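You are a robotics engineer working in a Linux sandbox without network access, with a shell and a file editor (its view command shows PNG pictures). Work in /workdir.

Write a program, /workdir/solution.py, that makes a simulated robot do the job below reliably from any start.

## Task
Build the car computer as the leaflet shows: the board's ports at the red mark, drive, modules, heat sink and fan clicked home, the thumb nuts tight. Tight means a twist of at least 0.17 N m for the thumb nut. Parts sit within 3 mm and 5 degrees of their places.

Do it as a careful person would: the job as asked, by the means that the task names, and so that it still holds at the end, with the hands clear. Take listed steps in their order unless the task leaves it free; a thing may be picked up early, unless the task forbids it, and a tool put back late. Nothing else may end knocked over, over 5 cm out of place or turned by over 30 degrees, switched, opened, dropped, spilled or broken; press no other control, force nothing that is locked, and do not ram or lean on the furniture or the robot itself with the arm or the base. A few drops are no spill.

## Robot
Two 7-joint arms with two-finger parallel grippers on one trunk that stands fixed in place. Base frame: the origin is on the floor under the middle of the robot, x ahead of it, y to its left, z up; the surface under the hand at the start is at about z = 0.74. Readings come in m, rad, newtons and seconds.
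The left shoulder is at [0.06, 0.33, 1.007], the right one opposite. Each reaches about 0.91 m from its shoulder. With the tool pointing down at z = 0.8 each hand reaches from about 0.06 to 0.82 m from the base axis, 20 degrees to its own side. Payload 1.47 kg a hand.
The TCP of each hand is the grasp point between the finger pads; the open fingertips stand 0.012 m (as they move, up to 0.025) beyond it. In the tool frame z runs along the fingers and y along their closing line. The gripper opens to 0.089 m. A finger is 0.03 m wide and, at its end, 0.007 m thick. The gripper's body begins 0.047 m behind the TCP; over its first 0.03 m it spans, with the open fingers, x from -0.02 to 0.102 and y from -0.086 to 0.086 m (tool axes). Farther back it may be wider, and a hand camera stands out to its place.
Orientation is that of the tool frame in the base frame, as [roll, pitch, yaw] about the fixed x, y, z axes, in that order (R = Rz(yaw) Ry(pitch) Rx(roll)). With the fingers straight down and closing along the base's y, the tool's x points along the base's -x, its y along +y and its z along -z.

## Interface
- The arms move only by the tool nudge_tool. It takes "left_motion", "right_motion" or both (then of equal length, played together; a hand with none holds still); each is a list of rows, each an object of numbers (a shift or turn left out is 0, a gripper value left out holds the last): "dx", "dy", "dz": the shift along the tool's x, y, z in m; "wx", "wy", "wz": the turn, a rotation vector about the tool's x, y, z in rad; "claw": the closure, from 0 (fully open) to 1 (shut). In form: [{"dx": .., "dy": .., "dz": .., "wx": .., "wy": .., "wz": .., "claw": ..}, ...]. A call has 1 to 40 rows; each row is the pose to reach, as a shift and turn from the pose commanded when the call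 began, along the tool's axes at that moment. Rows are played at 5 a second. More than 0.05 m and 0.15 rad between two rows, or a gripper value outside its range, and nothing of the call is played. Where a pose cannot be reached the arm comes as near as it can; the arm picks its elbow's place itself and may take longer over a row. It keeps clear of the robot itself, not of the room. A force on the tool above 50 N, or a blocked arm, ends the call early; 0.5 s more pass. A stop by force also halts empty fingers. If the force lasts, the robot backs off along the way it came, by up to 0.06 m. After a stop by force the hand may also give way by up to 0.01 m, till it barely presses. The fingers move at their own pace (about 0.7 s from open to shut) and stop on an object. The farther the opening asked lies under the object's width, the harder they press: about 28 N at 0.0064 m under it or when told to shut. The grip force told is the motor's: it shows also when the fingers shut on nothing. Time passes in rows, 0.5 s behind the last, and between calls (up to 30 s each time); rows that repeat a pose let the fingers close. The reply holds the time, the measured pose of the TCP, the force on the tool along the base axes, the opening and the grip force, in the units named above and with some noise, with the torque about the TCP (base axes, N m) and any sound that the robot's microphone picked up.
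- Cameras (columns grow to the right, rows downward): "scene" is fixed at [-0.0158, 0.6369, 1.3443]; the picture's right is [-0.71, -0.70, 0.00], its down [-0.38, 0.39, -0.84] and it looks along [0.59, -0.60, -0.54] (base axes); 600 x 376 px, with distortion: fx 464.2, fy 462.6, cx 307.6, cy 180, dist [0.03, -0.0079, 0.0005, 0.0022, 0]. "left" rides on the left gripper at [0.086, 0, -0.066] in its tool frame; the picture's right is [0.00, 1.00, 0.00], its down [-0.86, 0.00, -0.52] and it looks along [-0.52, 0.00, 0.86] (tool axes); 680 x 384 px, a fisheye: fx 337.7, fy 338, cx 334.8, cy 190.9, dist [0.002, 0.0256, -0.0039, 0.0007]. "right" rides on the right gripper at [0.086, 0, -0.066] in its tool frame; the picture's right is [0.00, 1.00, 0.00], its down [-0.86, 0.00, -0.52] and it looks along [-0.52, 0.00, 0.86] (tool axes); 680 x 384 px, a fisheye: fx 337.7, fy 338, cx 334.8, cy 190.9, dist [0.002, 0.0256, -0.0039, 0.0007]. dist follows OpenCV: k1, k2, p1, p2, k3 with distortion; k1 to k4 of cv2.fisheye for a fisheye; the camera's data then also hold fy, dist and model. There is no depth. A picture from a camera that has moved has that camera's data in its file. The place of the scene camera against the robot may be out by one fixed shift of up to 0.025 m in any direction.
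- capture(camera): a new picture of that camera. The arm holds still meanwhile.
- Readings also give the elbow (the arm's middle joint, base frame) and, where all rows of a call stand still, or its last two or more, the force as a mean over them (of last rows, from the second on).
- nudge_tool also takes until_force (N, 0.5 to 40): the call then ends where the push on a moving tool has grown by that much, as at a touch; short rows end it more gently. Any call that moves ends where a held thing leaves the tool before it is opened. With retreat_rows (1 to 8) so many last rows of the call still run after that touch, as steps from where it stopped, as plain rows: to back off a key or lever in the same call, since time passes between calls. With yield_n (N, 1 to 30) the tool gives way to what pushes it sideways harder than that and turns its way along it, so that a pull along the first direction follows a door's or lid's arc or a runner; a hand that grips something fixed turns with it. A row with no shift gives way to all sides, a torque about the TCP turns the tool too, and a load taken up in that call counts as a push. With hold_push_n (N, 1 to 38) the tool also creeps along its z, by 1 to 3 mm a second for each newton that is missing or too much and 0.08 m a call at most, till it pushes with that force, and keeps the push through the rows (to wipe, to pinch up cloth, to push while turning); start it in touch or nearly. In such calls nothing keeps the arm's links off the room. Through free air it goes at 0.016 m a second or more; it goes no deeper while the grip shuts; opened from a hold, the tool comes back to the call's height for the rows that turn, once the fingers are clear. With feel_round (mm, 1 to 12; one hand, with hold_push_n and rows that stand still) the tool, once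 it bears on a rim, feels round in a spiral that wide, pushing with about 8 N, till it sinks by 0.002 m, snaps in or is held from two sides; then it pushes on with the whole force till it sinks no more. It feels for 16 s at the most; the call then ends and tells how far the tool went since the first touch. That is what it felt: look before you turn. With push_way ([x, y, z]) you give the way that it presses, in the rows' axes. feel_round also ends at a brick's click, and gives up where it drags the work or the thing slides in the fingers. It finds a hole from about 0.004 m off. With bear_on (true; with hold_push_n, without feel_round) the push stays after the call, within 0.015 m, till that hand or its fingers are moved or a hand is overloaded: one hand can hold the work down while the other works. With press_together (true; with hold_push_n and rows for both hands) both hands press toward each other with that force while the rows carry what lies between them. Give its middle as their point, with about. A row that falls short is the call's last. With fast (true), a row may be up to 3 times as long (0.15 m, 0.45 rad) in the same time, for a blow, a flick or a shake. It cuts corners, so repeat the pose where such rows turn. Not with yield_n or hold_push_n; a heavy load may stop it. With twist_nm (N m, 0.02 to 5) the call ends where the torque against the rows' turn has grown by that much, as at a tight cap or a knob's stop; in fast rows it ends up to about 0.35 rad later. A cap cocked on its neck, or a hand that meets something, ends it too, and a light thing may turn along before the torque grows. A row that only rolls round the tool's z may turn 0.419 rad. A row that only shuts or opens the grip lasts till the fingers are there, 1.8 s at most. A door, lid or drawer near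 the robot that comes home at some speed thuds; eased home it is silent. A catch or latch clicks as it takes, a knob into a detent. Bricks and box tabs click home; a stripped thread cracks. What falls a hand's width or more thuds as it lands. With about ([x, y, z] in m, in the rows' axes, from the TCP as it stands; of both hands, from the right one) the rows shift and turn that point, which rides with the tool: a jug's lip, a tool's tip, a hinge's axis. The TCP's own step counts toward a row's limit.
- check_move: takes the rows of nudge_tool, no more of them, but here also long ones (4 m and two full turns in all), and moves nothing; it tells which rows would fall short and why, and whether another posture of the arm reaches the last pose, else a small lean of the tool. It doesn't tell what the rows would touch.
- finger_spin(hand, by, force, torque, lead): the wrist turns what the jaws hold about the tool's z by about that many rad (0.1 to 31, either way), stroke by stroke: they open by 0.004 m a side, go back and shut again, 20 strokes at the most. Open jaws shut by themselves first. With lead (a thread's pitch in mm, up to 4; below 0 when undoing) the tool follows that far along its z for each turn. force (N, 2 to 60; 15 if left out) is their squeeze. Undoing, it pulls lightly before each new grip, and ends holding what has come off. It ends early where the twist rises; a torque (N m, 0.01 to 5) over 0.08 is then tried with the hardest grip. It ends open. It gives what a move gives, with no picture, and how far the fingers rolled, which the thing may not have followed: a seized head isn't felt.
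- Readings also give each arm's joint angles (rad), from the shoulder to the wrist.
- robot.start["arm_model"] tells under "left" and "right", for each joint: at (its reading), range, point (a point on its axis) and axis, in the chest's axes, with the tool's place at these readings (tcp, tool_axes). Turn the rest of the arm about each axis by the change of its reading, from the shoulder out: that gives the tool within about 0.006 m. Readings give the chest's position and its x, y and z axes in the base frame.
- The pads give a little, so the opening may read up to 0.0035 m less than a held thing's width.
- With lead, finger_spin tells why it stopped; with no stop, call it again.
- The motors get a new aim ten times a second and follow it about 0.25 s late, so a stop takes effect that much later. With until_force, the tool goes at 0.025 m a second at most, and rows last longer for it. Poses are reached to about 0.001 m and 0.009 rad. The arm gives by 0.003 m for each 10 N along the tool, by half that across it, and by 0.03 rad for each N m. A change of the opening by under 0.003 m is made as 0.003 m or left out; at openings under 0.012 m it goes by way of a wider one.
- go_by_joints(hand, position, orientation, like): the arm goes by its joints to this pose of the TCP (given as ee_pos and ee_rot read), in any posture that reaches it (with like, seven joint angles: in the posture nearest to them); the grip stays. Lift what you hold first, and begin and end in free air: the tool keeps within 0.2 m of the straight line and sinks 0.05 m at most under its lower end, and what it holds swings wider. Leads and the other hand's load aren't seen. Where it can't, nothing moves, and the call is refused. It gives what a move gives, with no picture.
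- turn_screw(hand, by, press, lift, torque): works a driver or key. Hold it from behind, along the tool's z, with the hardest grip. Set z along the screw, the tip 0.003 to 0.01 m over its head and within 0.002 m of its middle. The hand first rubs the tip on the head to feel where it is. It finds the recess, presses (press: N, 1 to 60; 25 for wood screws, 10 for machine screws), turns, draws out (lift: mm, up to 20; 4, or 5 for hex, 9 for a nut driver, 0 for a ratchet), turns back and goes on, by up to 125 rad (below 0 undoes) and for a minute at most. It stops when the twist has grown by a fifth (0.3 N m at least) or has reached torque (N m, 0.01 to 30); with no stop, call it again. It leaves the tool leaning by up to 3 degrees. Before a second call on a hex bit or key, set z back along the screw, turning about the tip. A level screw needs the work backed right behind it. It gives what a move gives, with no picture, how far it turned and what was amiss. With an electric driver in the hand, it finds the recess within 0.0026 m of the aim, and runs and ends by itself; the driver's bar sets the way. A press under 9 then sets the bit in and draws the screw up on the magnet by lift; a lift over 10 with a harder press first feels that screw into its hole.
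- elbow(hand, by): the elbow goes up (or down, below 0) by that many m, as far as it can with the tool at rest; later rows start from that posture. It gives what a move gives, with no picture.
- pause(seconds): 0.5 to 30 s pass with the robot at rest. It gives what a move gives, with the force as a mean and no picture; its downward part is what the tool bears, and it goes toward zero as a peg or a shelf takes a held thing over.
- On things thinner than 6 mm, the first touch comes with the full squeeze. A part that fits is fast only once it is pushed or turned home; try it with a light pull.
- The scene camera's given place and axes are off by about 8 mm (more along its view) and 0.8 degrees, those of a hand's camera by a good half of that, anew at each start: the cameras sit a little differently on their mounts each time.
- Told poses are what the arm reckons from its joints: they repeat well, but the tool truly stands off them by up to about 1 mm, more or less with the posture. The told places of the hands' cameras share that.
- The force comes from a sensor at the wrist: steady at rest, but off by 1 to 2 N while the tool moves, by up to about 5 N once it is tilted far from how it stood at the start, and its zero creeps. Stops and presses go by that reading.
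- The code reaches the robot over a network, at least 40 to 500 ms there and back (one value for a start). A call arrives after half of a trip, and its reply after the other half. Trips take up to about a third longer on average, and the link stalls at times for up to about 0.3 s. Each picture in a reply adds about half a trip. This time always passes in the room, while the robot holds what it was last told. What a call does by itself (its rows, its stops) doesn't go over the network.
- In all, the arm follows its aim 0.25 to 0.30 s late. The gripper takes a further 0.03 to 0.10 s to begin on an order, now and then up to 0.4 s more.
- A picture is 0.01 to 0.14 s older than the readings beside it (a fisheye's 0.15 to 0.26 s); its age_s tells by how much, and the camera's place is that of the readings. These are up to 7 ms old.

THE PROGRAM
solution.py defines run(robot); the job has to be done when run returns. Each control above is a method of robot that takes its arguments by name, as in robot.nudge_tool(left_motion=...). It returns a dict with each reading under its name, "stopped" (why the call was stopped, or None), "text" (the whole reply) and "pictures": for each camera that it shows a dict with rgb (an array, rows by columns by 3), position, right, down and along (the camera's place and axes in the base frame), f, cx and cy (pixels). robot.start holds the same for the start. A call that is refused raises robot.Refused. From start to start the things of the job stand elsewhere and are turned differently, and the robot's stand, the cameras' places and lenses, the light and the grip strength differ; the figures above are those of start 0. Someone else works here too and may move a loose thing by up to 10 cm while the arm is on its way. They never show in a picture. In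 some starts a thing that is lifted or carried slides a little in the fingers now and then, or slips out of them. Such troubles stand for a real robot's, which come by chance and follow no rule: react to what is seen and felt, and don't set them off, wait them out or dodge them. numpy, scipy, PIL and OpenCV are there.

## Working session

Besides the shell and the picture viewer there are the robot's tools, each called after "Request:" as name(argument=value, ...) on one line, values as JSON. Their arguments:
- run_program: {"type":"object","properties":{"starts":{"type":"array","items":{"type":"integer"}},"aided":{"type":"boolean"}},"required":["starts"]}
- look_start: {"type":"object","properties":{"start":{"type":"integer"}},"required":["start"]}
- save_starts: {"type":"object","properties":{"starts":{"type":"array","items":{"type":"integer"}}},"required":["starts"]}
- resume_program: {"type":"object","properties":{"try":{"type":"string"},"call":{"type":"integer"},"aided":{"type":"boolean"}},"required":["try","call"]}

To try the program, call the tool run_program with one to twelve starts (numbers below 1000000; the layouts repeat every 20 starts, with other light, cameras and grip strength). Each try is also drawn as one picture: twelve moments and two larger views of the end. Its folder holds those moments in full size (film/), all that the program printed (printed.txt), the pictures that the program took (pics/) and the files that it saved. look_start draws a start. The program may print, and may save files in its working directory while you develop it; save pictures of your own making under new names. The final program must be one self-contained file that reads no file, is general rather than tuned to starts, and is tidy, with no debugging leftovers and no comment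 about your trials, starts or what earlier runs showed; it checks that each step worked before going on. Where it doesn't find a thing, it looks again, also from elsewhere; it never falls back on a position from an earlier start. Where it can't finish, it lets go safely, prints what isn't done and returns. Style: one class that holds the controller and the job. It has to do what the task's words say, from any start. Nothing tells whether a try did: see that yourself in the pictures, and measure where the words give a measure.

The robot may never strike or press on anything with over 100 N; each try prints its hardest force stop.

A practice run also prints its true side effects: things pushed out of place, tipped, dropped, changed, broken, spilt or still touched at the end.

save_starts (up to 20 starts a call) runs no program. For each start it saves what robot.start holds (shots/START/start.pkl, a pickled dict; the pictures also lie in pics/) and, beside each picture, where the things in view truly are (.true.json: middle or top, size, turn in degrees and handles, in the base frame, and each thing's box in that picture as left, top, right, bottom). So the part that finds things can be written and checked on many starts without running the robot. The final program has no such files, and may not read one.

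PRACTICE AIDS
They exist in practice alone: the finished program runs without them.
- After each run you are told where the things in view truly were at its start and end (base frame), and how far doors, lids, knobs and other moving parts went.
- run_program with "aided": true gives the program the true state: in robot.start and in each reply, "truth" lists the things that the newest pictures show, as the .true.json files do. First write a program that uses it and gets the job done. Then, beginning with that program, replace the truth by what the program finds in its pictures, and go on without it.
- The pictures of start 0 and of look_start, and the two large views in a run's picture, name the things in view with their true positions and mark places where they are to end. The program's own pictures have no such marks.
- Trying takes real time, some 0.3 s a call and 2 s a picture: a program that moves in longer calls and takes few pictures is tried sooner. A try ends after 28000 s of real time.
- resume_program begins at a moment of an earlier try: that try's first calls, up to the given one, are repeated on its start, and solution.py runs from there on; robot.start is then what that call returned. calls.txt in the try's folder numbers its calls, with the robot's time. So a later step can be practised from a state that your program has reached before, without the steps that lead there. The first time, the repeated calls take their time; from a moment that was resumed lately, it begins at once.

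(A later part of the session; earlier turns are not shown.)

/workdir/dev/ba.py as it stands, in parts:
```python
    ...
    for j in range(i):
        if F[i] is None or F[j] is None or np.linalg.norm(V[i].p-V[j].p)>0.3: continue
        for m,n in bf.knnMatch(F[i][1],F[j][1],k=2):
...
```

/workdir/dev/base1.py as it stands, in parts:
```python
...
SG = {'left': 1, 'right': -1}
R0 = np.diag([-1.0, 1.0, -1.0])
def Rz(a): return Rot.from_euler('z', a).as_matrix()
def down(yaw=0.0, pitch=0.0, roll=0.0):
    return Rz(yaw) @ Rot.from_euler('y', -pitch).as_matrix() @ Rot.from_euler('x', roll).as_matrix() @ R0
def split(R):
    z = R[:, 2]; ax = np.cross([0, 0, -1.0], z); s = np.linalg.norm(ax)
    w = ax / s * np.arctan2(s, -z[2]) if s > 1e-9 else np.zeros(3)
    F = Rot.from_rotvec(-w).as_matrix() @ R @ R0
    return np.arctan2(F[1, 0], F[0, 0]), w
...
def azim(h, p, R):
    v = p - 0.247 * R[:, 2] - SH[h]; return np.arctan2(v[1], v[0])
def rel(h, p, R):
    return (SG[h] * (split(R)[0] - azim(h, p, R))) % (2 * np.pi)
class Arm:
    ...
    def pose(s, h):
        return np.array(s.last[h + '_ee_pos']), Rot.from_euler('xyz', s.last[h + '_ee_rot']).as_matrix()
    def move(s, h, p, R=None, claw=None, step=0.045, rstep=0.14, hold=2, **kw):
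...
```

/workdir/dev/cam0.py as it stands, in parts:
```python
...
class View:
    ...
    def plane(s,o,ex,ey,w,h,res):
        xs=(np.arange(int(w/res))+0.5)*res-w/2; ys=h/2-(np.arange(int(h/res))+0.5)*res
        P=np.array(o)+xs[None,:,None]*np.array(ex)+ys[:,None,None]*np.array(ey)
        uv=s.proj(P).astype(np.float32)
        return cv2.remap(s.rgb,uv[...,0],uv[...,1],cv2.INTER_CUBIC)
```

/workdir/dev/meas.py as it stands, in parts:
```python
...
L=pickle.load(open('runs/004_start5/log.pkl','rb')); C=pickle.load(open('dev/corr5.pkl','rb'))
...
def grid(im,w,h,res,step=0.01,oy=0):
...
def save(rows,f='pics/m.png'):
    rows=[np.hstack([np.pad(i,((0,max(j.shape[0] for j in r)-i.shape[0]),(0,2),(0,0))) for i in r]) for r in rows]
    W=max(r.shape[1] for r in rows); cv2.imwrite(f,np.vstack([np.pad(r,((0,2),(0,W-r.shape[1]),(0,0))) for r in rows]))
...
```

View /workdir/pics/m.png

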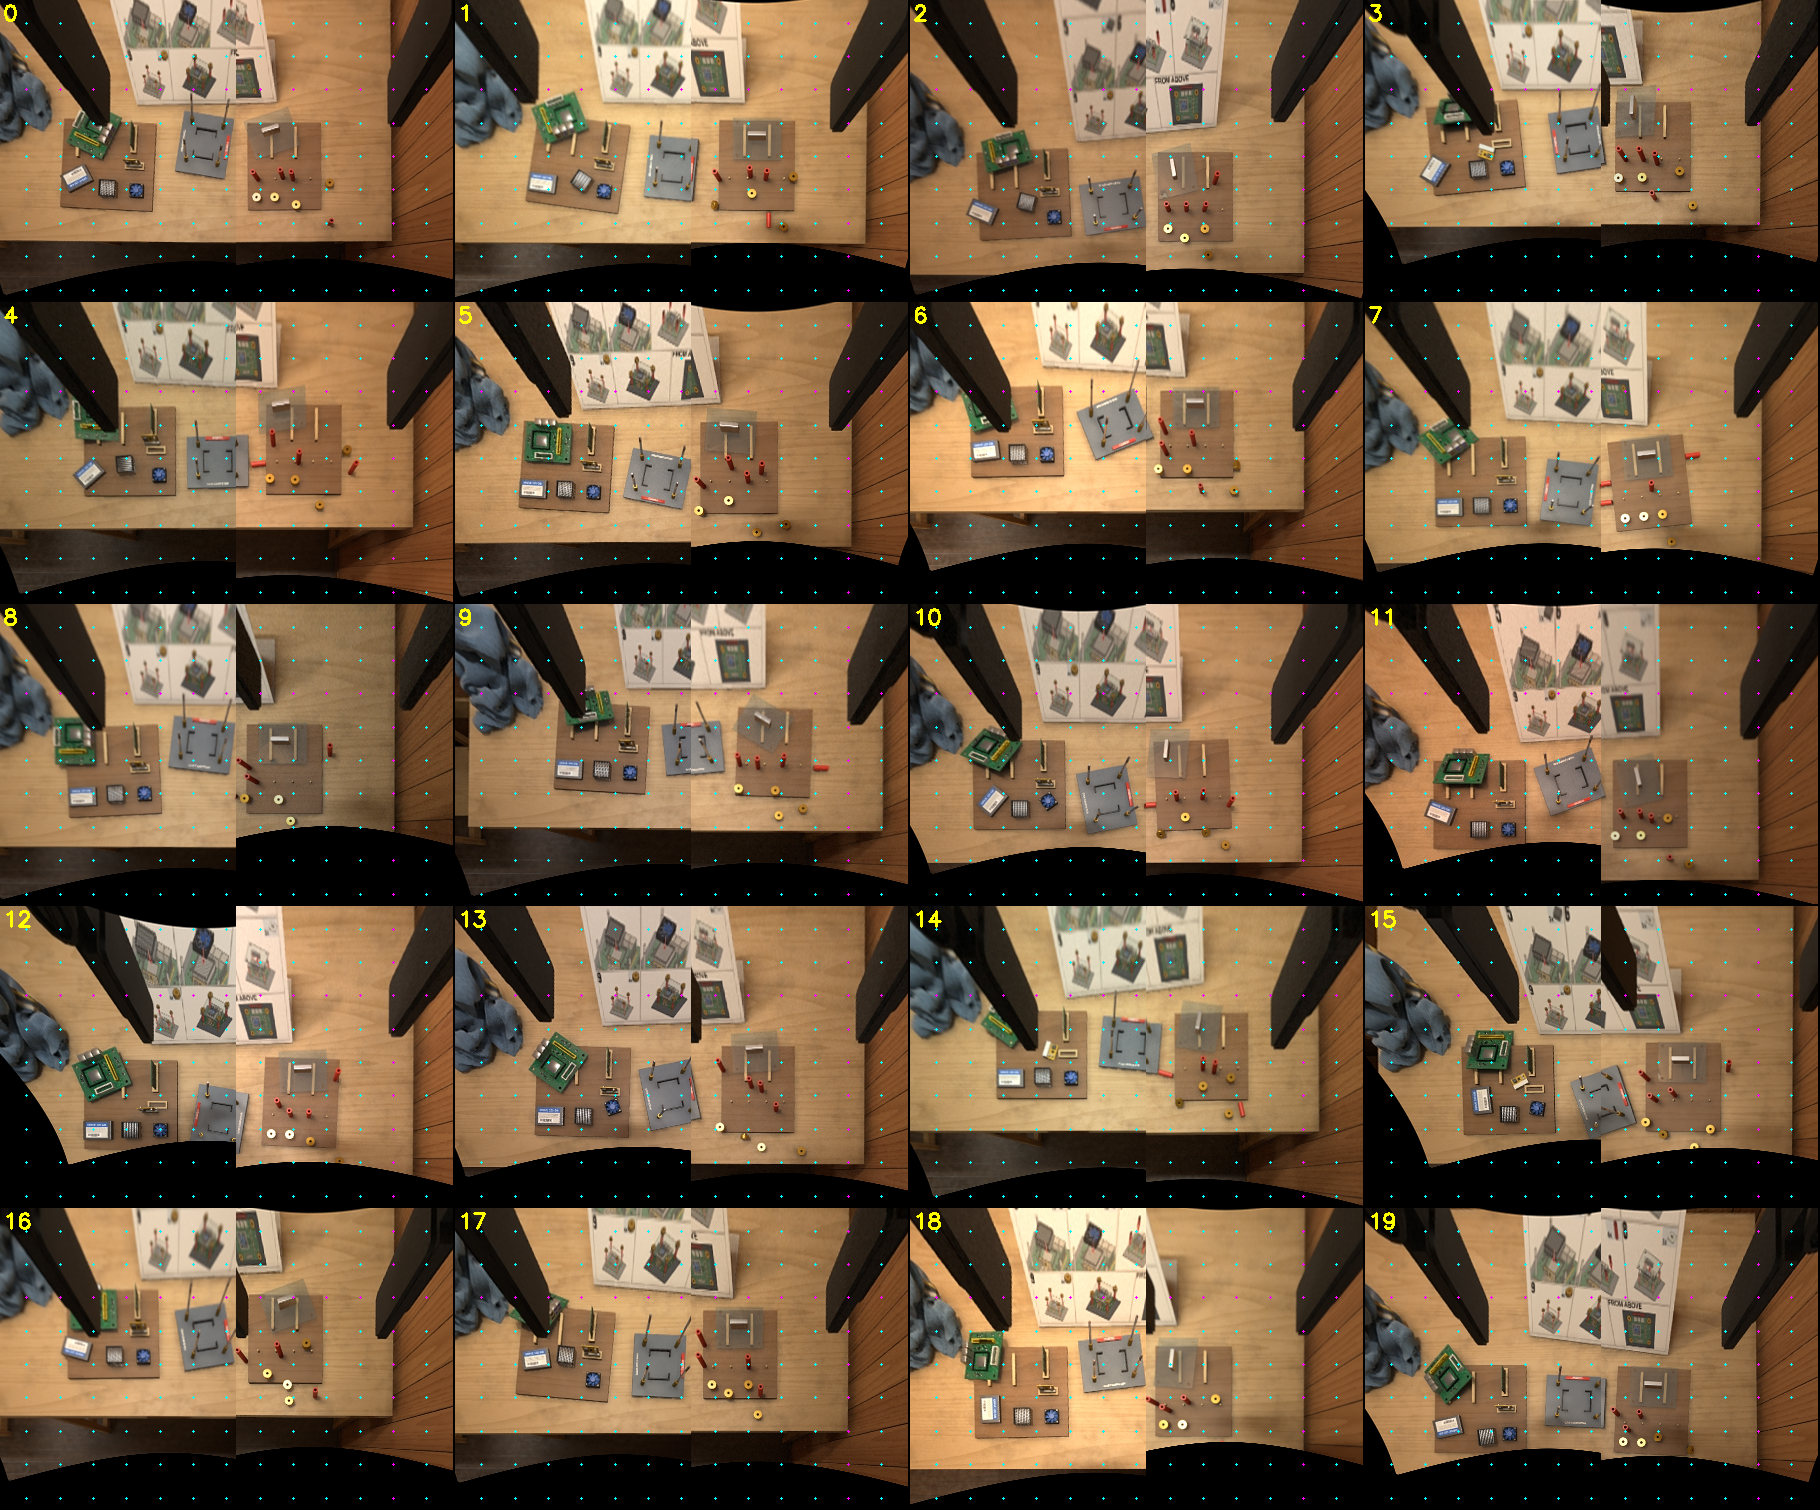

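```bash
cd /workdir
cat > dev/kin0.py <<'EOF'
import numpy as np
from scipy.spatial.transform import Rotation as Rot
class Kin:
    def __init__(s, m, chest):
        s.at=np.array(m['at']); s.lim=np.array(m['range']); s.pt=np.array(m['point'])+chest; s.ax=np.array(m['axis']); s.ax/=np.linalg.norm(s.ax,axis=1)[:,None]
        s.tcp=np.array(m['tcp'])+chest; s.R=np.array(m['tool_axes']).T
    def fk(s,q):
        Rs=Rot.from_rotvec(s.ax*(q-s.at)[:,None]).as_matrix(); R=np.eye(3); t=np.zeros(3); P=[];A=[]
        for i in range(7):
            P.append(R@s.pt[i]+t); A.append(R@s.ax[i]); t=t+R@(s.pt[i]-Rs[i]@s.pt[i]); R=R@Rs[i]
        return R@s.tcp+t,R@s.R,np.array(P),np.array(A)
    def ik(s,p,R,q,w=np.ones(7),n=30):
        q=q.copy()
        for _ in range(n):
            x,X,P,A=s.fk(q); e=np.r_[p-x,Rot.from_matrix(R@X.T).as_rotvec()]
            if np.abs(e).max()<1e-5: break
            J=np.r_[np.cross(A,x-P).T,A.T]*w
            q+=w*(J.T@np.linalg.solve(J@J.T+1e-5*np.eye(6),e))
        return q
EOF
python3 - <<'EOF'
import sys; sys.path.insert(0,'dev')
from kin0 import *; from base1 import *
d=pickle.load(open('shots/5/start.pkl','rb')); L=pickle.load(open('runs/004_start5/log.pkl','rb'))
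K={h:Kin(d['arm_model'][h],np.array(d['chest position'])) for h in('left','right')}
np.set_printoptions(precision=2,suppress=True,linewidth=150)
for i in list(range(1,16,2))+list(range(37,56,3)):
    h=L[i]['hand']; a,b=L[i-1]['read'],L[i]['read']; q=np.array(a[h+'_joint angles'])
    p0,Ra=np.array(a[h+'_ee_pos']),Rot.from_euler('xyz',a[h+'_ee_rot']).as_matrix(); p,R=np.array(b[h+'_ee_pos']),Rot.from_euler('xyz',b[h+'_ee_rot']).as_matrix()
    y0,w0=split(Ra); y1,w1=split(R); dy=SG[h]*(rel(h,p,R)-rel(h,p0,Ra))+azim(h,p,R)-azim(h,p0,Ra)
    for t in np.linspace(0,1,30):
        q=K[h].ik(p0+t*(p-p0),Rot.from_rotvec(w0+t*(w1-w0)).as_matrix()@Rz(y0+t*dy)@R0,q)
    qt=np.array(b[h+'_joint angles']); print(h,q-qt,(K[h].fk(qt)[0]-p)*1e3,qt-a[h+'_joint angles'])
EOF
cat dev/base1.py dev/kin0.py > solution.py; cat >> solution.py <<'EOF'
def run(robot):
    a = Arm(robot); np.set_printoptions(precision=3,suppress=True,linewidth=150)
    K={h:Kin(robot.start['arm_model'][h],np.array(robot.start['chest position'])) for h in('left','right')}
    def gj(h,p,R,q):
        q=K[h].ik(np.array(p),R,np.array(q,float),w=np.array([1,1,0.01,1,1,1,1]),n=100)
        t=time.time(); c=a.last['clock']
        try:
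            a.last=robot.go_by_joints(hand=h,position=list(map(float,p)),orientation=[float(v) for v in Rot.from_matrix(R).as_euler('xyz')],like=[float(v) for v in q])
        except robot.Refused as e:
            print('refused',e); return
        x,X=a.pose(h)
        print('gj',round(time.time()-t,1),round(a.last['clock']-c,1),q,np.array(a.last[h+'_joint angles'])-q,(x-p)*1e3,Rot.from_matrix(X.T@R).as_rotvec(),a.last['stopped'],[k for k in a.last if ' ' in k and not k.startswith(('left','right','chest'))])
    gj('left',[0.55,0.3,0.92],down(3.0),[0,0.3,0,1.9,0,1.2,0])
    gj('left',[0.55,0.3,0.92],down(6.0),[0,0.3,0,1.9,0,1.2,2.8])
    gj('left',[0.55,0.1,0.92],down(0.0),[0.4,0.3,0,1.9,0,1.2,-2.6])
    gj('left',[0.55,0.35,0.92],down(1.0),[0,0.3,0,1.9,0,1.2,-2.1])
    gj('right',[0.55,-0.15,0.92],down(0.0,0.8),[0.3,0.0,0,2.5,0,-0.2,-2.8])
    for k in range(3):
        p,R=a.pose('right'); a.move('right',p+[0,0.03,-0.02],R); print(a.last['right_joint angles'])
    gj('right',[0.55,-0.15,0.92],down(-1.57,0.8),[0.3,0.0,0,2.0,0.5,1.0,-1.5])
    gj('right',[0.55,-0.15,0.92],down(-3.14,-0.8),[0.3,0.0,0,2.5,0,-0.2,0])
    gj('right',[0.55,-0.15,0.92],down(-3.14,0),[0.3,0.3,0,1.9,0,1.0,0])
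    print(robot.check_move(right_motion=[{'dx':0.3},{'dx':0.3,'wz':4.0}])['text'])
    t=time.time(); c=a.last['clock']; a.move('right',[0.55,-0.15,0.92],down(-0.2,0)); print(time.time()-t,a.last['clock']-c,a.last['right_joint angles'])
    a.move('right',[0.55,-0.15,0.92],down(-5.5,0)); print(a.last['right_joint angles'],a.last['right_elbow'])
    t=time.time(); c=a.last['clock']; a.last=robot.elbow(hand='right',by=0.1); print(time.time()-t,a.last['clock']-c,a.last['right_joint angles'],a.last['right_elbow'])
    for k in range(6):
        p,R=a.pose('right'); a.move('right',p+[0.0003,0.0,0.0],R); print((a.pose('right')[0]-p)*1e3,a.last['right_ee_rot'])
    for k in range(6):
        p,R=a.pose('right'); a.move('right',p+[0.0,-0.0003,0.0],R); print((a.pose('right')[0]-p)*1e3,a.last['right_ee_rot'])
    for k in range(4):
        a.move('right',[0.56,-0.14,0.9],down(-5.0,0)); print((a.pose('right')[0]-[0.56,-0.14,0.9])*1e3,a.last['right_ee_rot'])
EOF
```

```text
left [ 0.02 -0.   -0.02  0.    0.01 -0.   -0.  ] [-0.05 -0.66 -0.1 ] [ 0.25  0.02 -0.09 -0.   -0.29 -0.02  1.15]
left [ 0.02  0.   -0.03 -0.    0.01  0.   -0.01] [-0.52 -0.47 -0.65] [ 0.23  0.17 -0.15 -0.26 -0.3   0.18  1.17]
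left [-0.02 -0.01  0.03  0.   -0.01 -0.    0.01] [ 0.67 -0.36  0.68] [-0.2   0.25 -0.02 -0.41  0.5   0.53  0.36]
left [ 0.01  0.   -0.01 -0.    0.01  0.01 -0.  ] [ 0.43 -0.51  0.12] [-0.84  0.08  0.13 -0.06  0.34 -0.06 -0.88]
left [ 0.01  0.   -0.02 -0.    0.01  0.   -0.01] [-0.49  0.03 -0.25] [-0.41 -0.01  0.32 -0.18  0.06  0.24 -0.9 ]
left [-0.02 -0.    0.03 -0.   -0.02  0.    0.01] [-0.24 -0.32 -0.3 ] [ 0.39  0.16 -0.17 -0.24 -0.78  0.2   0.09]
left [-0.02 -0.    0.02  0.   -0.01 -0.    0.01] [0.21 0.15 0.  ] [ 0.13  0.15  0.06 -0.2   0.03  0.14  0.07]
left [ 0.  0. -0. -0.  0.  0. -0.] [-0.06  0.   -0.04] [ 0.11 -0.18 -0.17  0.38  0.48 -0.42  1.12]
right [-0.01 -0.    0.01  0.   -0.01 -0.    0.  ] [ 0.4  -0.15 -0.38] [ 0.32  0.1  -0.23 -0.11 -0.14  0.06  1.01]
right [-0.01 -0.    0.01  0.   -0.01  0.    0.01] [0.37 0.04 0.42] [ 0.42 -0.17 -0.31  0.48 -0.08 -0.45  0.84]
right [ 0.    0.   -0.01 -0.    0.01  0.   -0.  ] [-0.34  0.19 -0.85] [-0.47  0.24  0.03 -0.28  0.    0.15 -0.3 ]
right [-0.01 -0.    0.01  0.   -0.01 -0.01  0.01] [-0.28  0.65 -0.45] [-0.32 -0.21  0.33  0.3   0.28 -0.34 -1.21]
right [-0.03 -0.    0.03 -0.   -0.01  0.    0.01] [-0.28  1.2  -0.26] [ 0.02 -0.17  0.    0.29  0.06 -0.04 -0.03]
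right [ 0.01  0.   -0.01 -0.    0.    0.   -0.  ] [0.11 0.34 0.15] [-0.13  0.15 -0.07 -0.22  0.56  0.38  1.08]
right [ 0.04  0.   -0.04 -0.    0.    0.   -0.  ] [ 0.02 -0.65 -0.39] [-0.19 -0.35  0.21  0.48  0.05 -0.52 -1.64]
```

Request:
run_program(starts=[9])

```text
start 9: the program ran to its end; ended at 65 s after 32 calls; force stops 0; side effects: none; picture: runs/005_start9/film.png
truly, at the start (base frame, m): computer chassis middle [0.634, -0.033, 0.784], turned -84.0 degrees; main board middle [0.74, 0.276, 0.766], turned -76.0 degrees; clear cover middle [0.697, -0.243, 0.768], turned -121.0 degrees; red spacer middle [0.586, -0.176, 0.769], turned -126.0 degrees; red spacer middle [0.577, -0.229, 0.769], turned 132.0 degrees; red spacer middle [0.584, -0.3, 0.769], turned -92.0 degrees; red spacer middle [0.579, -0.413, 0.746], turned 178.0 degrees; disk drive middle [0.561, 0.332, 0.753], turned -93.0 degrees; heat sink middle [0.556, 0.234, 0.757], turned -93.0 degrees; cooling fan middle [0.552, 0.154, 0.754], turned -93.0 degrees; memory module middle [0.702, 0.161, 0.763], turned -93.0 degrees; power module middle [0.625, 0.16, 0.764], turned -93.0 degrees; thumb nut middle [0.51, -0.175, 0.755], turned -173.0 degrees; thumb nut middle [0.505, -0.278, 0.755], turned -2.0 degrees; thumb nut middle [0.437, -0.289, 0.747], turned -49.0 degrees; thumb nut middle [0.457, -0.359, 0.747], turned -149.0 degrees
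truly, at the end (base frame, m): computer chassis middle [0.634, -0.033, 0.784], turned -84.0 degrees; main board middle [0.74, 0.276, 0.766], turned -76.0 degrees; clear cover middle [0.697, -0.243, 0.768], turned -121.0 degrees; red spacer middle [0.586, -0.176, 0.769], turned -126.0 degrees; red spacer middle [0.577, -0.229, 0.769], turned 132.0 degrees; red spacer middle [0.584, -0.3, 0.769], turned -92.0 degrees; red spacer middle [0.579, -0.413, 0.746], turned 178.0 degrees; disk drive middle [0.561, 0.332, 0.753], turned -93.0 degrees; heat sink middle [0.556, 0.234, 0.757], turned -93.0 degrees; cooling fan middle [0.552, 0.154, 0.754], turned -93.0 degrees; memory module middle [0.702, 0.161, 0.763], turned -93.0 degrees; power module middle [0.625, 0.16, 0.764], turned -93.0 degrees; thumb nut middle [0.51, -0.175, 0.755], turned -173.0 degrees; thumb nut middle [0.505, -0.278, 0.755], turned -2.0 degrees; thumb nut middle [0.437, -0.289, 0.747], turned -49.0 degrees; thumb nut middle [0.457, -0.359, 0.747], turned -149.0 degrees
gj 2.5 3.5 [ 0.062  0.119  0.     2.038 -0.     0.985 -0.08 ] [ 0.044  0.    -0.045  0.001  0.003  0.001 -0.002] [-0.7  0.1 -0.2] [-0.002  0.001  0.001] None []
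gj 3.0 4.1 [ 0.061  0.118  0.     2.038 -0.     0.985  2.92 ] [ 0.072  0.004 -0.073 -0.005  0.009  0.006 -0.009] [ 0.4 -0.1  0.2] [-0.001 -0.004 -0.003] None []
gj 5.7 7.2 [ 0.439  0.279  0.     1.825 -0.     1.037 -2.703] [-0.041  0.     0.044  0.001 -0.012  0.001  0.008] [-0.1  0.5 -0.3] [-0.002 -0.002 -0.001] None []
gj 1.6 1.4 [-0.04   0.117 -0.     2.04  -0.     0.984 -2.182] [-0.009 -0.004  0.005  0.002 -0.002 -0.    -0.001] [-0.6  1.4  0.6] [-0. -0. -0.] None []
gj 3.1 3.6 [  6.979 -12.385   0.013  14.861  -4.709   5.795 -10.462] [ -8.157  11.978   1.521 -12.295   4.404  -5.947   8.151] [-0.2 -0.1 -0.4] [-0.003 -0.002  0.   ] None []
[-1.283, -0.482, 1.709, 2.524, -0.278, -0.164, -2.232]
[-1.363, -0.56, 1.848, 2.466, -0.251, -0.164, -2.159]
[-1.408, -0.639, 1.951, 2.403, -0.223, -0.154, -2.093]
gj 2.3 3.2 [ 0.633  0.571  0.     1.496 -0.618  1.612 -0.79 ] [-0.01   0.001  0.016  0.    -0.009  0.002  0.012] [-0.1  0.3 -0.5] [ 0.001  0.001 -0.005] None []
refused -27.879338610814788 is not a number from -17.4533 to 17.4533
gj 1.6 2.2 [ 0.352  0.217 -0.     1.91   0.     1.015  0.35 ] [ 0.013 -0.002 -0.012  0.003 -0.002 -0.003  0.001] [-0.3 -0.1  0. ] [ 0.004 -0.002  0.   ] None []
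right hand would fall short: row 1, 2 (row 1: the arm is stretched; short by 0.109 m and 0.0 rad; no clear posture reaches the last pose from here)
3.4206883907318115 5.600000000000001 [0.089, 0.227, 0.281, 1.906, -0.068, 1.019, -2.539]
[0.527, 0.22, -0.187, 1.913, 0.044, 1.014, 2.681] [0.1641, -0.2809, 1.2821]
1.1601283550262451 0.9000000000000057 [0.527, 0.22, -0.187, 1.913, 0.044, 1.014, 2.679] [0.1641, -0.2809, 1.2821]
[0. 0. 0.] [-3.138, -0.002, -2.36]
[0.9 0.5 0.1] [-3.138, -0.002, -2.36]
[-0.1  0.   0. ] [-3.138, -0.002, -2.36]
[0. 0. 0.] [-3.138, -0.002, -2.36]
[0. 0. 0.] [-3.138, -0.002, -2.36]
[ 0.9  0.4 -0.2] [-3.138, -0.002, -2.36]
[ 0.5 -0.9  1.2] [-3.138, 0.0, -2.36]
[-0.1  0.   0. ] [-3.138, -0.002, -2.36]
[0. 0. 0.] [-3.138, -0.002, -2.36]
[0. 0. 0.] [-3.138, -0.002, -2.36]
[-0.5 -1.4 -0.1] [-3.138, -0.002, -2.36]
[ 0.   0.  -0.1] [-3.138, -0.002, -2.36]
[ 0.5  0.2 -0.1] [-3.138, 0.0, -1.861]
[-0.5 -0.2 -0.2] [-3.138, 0.0, -1.852]
[ 0.5  0.2 -0.3] [3.133, 0.0, -1.86]
[ 0.  -0.1 -0.1] [-3.138, 0.0, -1.861]
```

```bash
cd /workdir; head -16 runs/005*/printed.txt | cut -c1-330
```

```text
gj 2.5 3.5 [ 0.062  0.119  0.     2.038 -0.     0.985 -0.08 ] [ 0.044  0.    -0.045  0.001  0.003  0.001 -0.002] [-0.7  0.1 -0.2] [-0.002  0.001  0.001] None []
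gj 3.0 4.1 [ 0.061  0.118  0.     2.038 -0.     0.985  2.92 ] [ 0.072  0.004 -0.073 -0.005  0.009  0.006 -0.009] [ 0.4 -0.1  0.2] [-0.001 -0.004 -0.003] None []
gj 5.7 7.2 [ 0.439  0.279  0.     1.825 -0.     1.037 -2.703] [-0.041  0.     0.044  0.001 -0.012  0.001  0.008] [-0.1  0.5 -0.3] [-0.002 -0.002 -0.001] None []
gj 1.6 1.4 [-0.04   0.117 -0.     2.04  -0.     0.984 -2.182] [-0.009 -0.004  0.005  0.002 -0.002 -0.    -0.001] [-0.6  1.4  0.6] [-0. -0. -0.] None []
gj 3.1 3.6 [  6.979 -12.385   0.013  14.861  -4.709   5.795 -10.462] [ -8.157  11.978   1.521 -12.295   4.404  -5.947   8.151] [-0.2 -0.1 -0.4] [-0.003 -0.002  0.   ] None []
[-1.283, -0.482, 1.709, 2.524, -0.278, -0.164, -2.232]
[-1.363, -0.56, 1.848, 2.466, -0.251, -0.164, -2.159]
[-1.408, -0.639, 1.951, 2.403, -0.223, -0.154, -2.093]
gj 2.3 3.2 [ 0.633  0.571  0.     1.496 -0.618  1.612 -0.79 ] [-0.01   0.001  0.016  0.    -0.009  0.002  0.012] [-0.1  0.3 -0.5] [ 0.001  0.001 -0.005] None []
refused -27.879338610814788 is not a number from -17.4533 to 17.4533
gj 1.6 2.2 [ 0.352  0.217 -0.     1.91   0.     1.015  0.35 ] [ 0.013 -0.002 -0.012  0.003 -0.002 -0.003  0.001] [-0.3 -0.1  0. ] [ 0.004 -0.002  0.   ] None []
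right hand would fall short: row 1, 2 (row 1: the arm is stretched; short by 0.109 m and 0.0 rad; no clear posture reaches the last pose from here)
3.4206883907318115 5.600000000000001 [0.089, 0.227, 0.281, 1.906, -0.068, 1.019, -2.539]
[0.527, 0.22, -0.187, 1.913, 0.044, 1.014, 2.681] [0.1641, -0.2809, 1.2821]
1.1601283550262451 0.9000000000000057 [0.527, 0.22, -0.187, 1.913, 0.044, 1.014, 2.679] [0.1641, -0.2809, 1.2821]
[0. 0. 0.] [-3.138, -0.002, -2.36]
```

```bash
cd /workdir
python3 - <<'EOF' 2>&1 | grep -v -i warn
import sys; sys.path.insert(0,'dev')
from meas import *
out=[]
def tp(i,ax,off):
    r=L[i]['read']; p=np.array(r['right_ee_pos']); R=Rot.from_euler('xyz',r['right_ee_rot']).as_matrix()
    v=View(L[i]['pic'],C[:30].mean(0))
    m=v.plane(p-0.04*R[:,2]+off*R[:,1-ax],R[:,ax],-R[:,2],0.22,0.16,0.00035); m=(255*(m/255)**0.55).astype(np.uint8)
    return grid(m,0.22,0.16,0.00035,0.02,0.04)
def own(i,h):
    m=L[i]['pic']['rgb'][::-1,::-1,::-1][:200,40:660]; return (255*(m/255)**0.45).astype(np.uint8)
save([[tp(58,1,0.012),tp(60,1,0.012),tp(62,1,0.012)],[tp(63,0,-0.03),tp(64,0,0.02),np.vstack([own(30,0),own(33,0)])]])
EOF
```

```text
(no output)
```

View /workdir/pics/m.png

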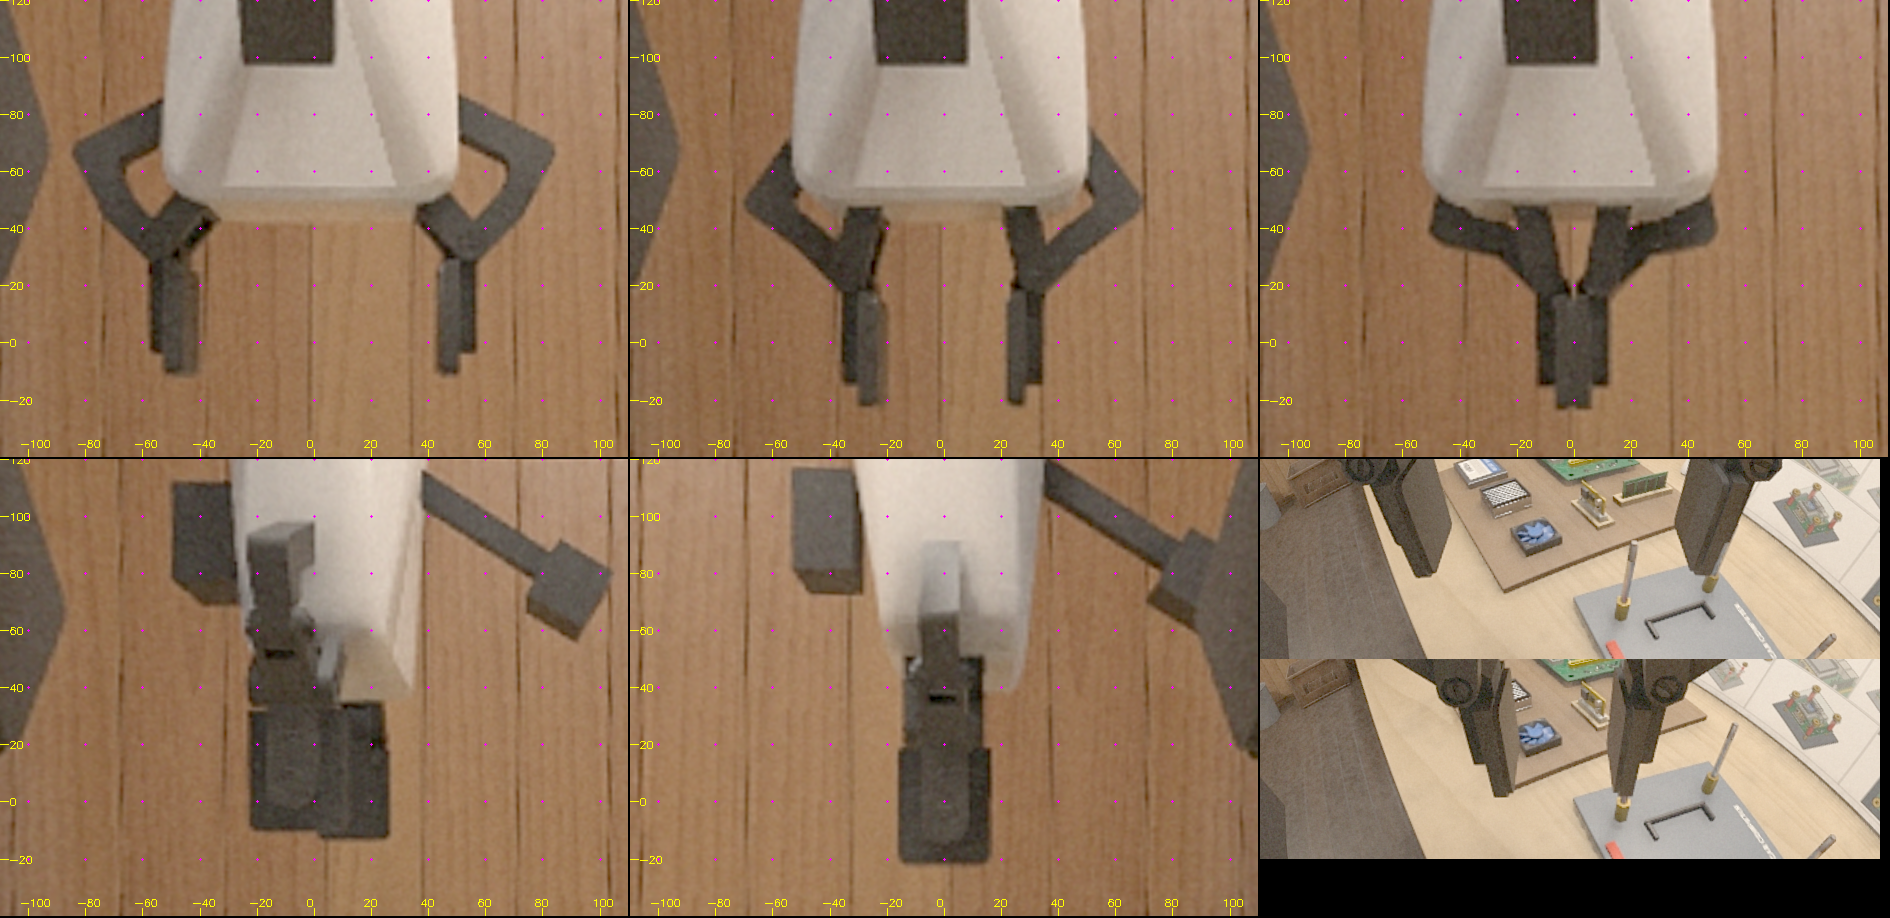

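```bash
cd /workdir
python3 - <<'EOF' 2>&1 | grep -v -i warn
import sys; sys.path.insert(0,'dev')
from meas import *
from kin0 import *
np.set_printoptions(precision=2,suppress=True,linewidth=150)
for h in('left','right'):
    D=[];E=[]
    for l,v,c in zip(L,V,C):
        if l['hand']!=h or l['tag'] in('other','fingers'): continue
        r=l['read']; p=np.array(r[h+'_ee_pos']); R=Rot.from_euler('xyz',r[h+'_ee_rot']).as_matrix()
        D.append(np.r_[R.T@(v.p0-p),Rot.from_matrix(R.T@v.R0).as_rotvec()]*1e3); E.append(np.r_[R.T@(v.p-p),Rot.from_matrix(R.T@v.R).as_rotvec()]*1e3)
    print(h,np.mean(D,0),np.std(D,0),'\n   ',np.mean(E,0),np.std(E,0))
for n in range(6):
    d=pickle.load(open(f'shots/{n}/start.pkl','rb'))
    for h in('left','right'):
        v=View(d['pictures'][h]); p=np.array(d[h+'_ee_pos']); R=Rot.from_euler('xyz',d[h+'_ee_rot']).as_matrix()
        print(n,h,np.r_[R.T@(v.p0-p),Rot.from_matrix(R.T@v.R0).as_rotvec()]*1e3,v.f,v.c,v.k)
EOF
```

```text
left [  86.41    0.05  -66.79 -425.94 -425.97 1528.36] [0.18 0.22 0.18 0.7  0.69 0.63] 
    [  94.39   -0.17  -69.51 -431.53 -428.85 1533.75] [0.32 0.38 0.31 1.82 1.68 1.45]
right [  86.34    0.03  -65.87 -425.48 -426.09 1528.44] [0.65 0.66 0.25 0.73 0.78 0.42] 
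    [  77.39   -1.79  -56.29 -426.06 -420.08 1533.57] [0.61 0.64 0.42 1.5  1.9  1.86]
0 left [  86.4    -0.1   -66.8  -426.99 -427.39 1526.58] [337.7 338. ] [334.8 190.9] [ 0.    0.03 -0.    0.  ]
0 right [  86.23   -0.83  -65.83 -428.44 -427.77 1527.4 ] [337.7 338. ] [334.8 190.9] [ 0.    0.03 -0.    0.  ]
1 left [  86.33   -0.02  -67.23 -424.61 -425.46 1528.07] [337.7 338. ] [334.8 190.9] [ 0.    0.03 -0.    0.  ]
1 right [  85.5     0.97  -65.5  -425.37 -426.48 1529.12] [337.7 338. ] [334.8 190.9] [ 0.    0.03 -0.    0.  ]
2 left [  86.6     0.11  -67.   -428.13 -427.03 1530.17] [337.7 338. ] [334.8 190.9] [ 0.    0.03 -0.    0.  ]
2 right [  86.8     1.13  -65.9  -427.79 -426.61 1530.36] [337.7 338. ] [334.8 190.9] [ 0.    0.03 -0.    0.  ]
3 left [  86.2    -0.01  -67.1  -426.01 -427.71 1527.55] [337.7 338. ] [334.8 190.9] [ 0.    0.03 -0.    0.  ]
3 right [  85.4    -0.22  -65.9  -424.99 -427.42 1527.21] [337.7 338. ] [334.8 190.9] [ 0.    0.03 -0.    0.  ]
4 left [  86.5     0.08  -66.9  -426.33 -426.95 1528.57] [337.7 338. ] [334.8 190.9] [ 0.    0.03 -0.    0.  ]
4 right [  87.1     0.66  -66.   -426.52 -427.32 1530.4 ] [337.7 338. ] [334.8 190.9] [ 0.    0.03 -0.    0.  ]
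5 left [  86.37    0.01  -67.07 -425.27 -425.41 1529.25] [337.7 338. ] [334.8 190.9] [ 0.    0.03 -0.    0.  ]
5 right [  87.3    -0.6   -65.7  -426.42 -425.45 1529.33] [337.7 338. ] [334.8 190.9] [ 0.    0.03 -0.    0.  ]
```

```bash
cd /workdir; sed -e "s|^R0=np.array.*|R0=np.array([Rot.from_euler('xyz',l['read'][l['hand']+'_ee_rot']).as_matrix()@Rot.from_rotvec([-0.426,-0.426,1.5284]).as_matrix() for l in L]); P0=np.array([l['read'][l['hand']+'_ee_pos']+Rot.from_euler('xyz',l['read'][l['hand']+'_ee_rot']).as_matrix()@np.array([0.0864,0,-0.0664]) for l in L])|" -e "/pickle.dump/d" -e "s/if F\[i\] is None or/if L[i]['hand']!=L[j]['hand'] or F[i] is None or/" dev/ba.py > dev/ba2.py; sed -e "/pickle.dump/d" -e "s/if F\[i\] is None or/if L[i]['hand']!=L[j]['hand'] or F[i] is None or/" dev/ba.py > dev/ba3.py; python3 dev/ba2.py | tail -3; python3 dev/ba3.py | tail -3
```

```text
[-0.25 -5.75 -6.67 -6.21 -0.13  5.4  -1.8   1.55 13.73  2.38  2.81  2.3 ] 0.30673235292353296
[-0.22 -5.23 -6.61 -4.72 -0.05  6.18 -2.05  1.71 14.03  2.6   3.94  4.1 ] 0.16071071242094637
[0.31 0.27 0.35 1.46 1.17 1.31]
[-0.11 -5.4  -6.8  -4.76 -0.53  5.94 -2.03  1.89 14.15  3.64  3.91  3.46] 0.2771836083324528
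[-0.22 -5.06 -6.74 -4.56 -0.13  6.32 -2.06  1.83 13.88  2.72  4.29  4.28] 0.16078950946911766
[0.29 0.31 0.33 1.4  1.13 1.24]
```

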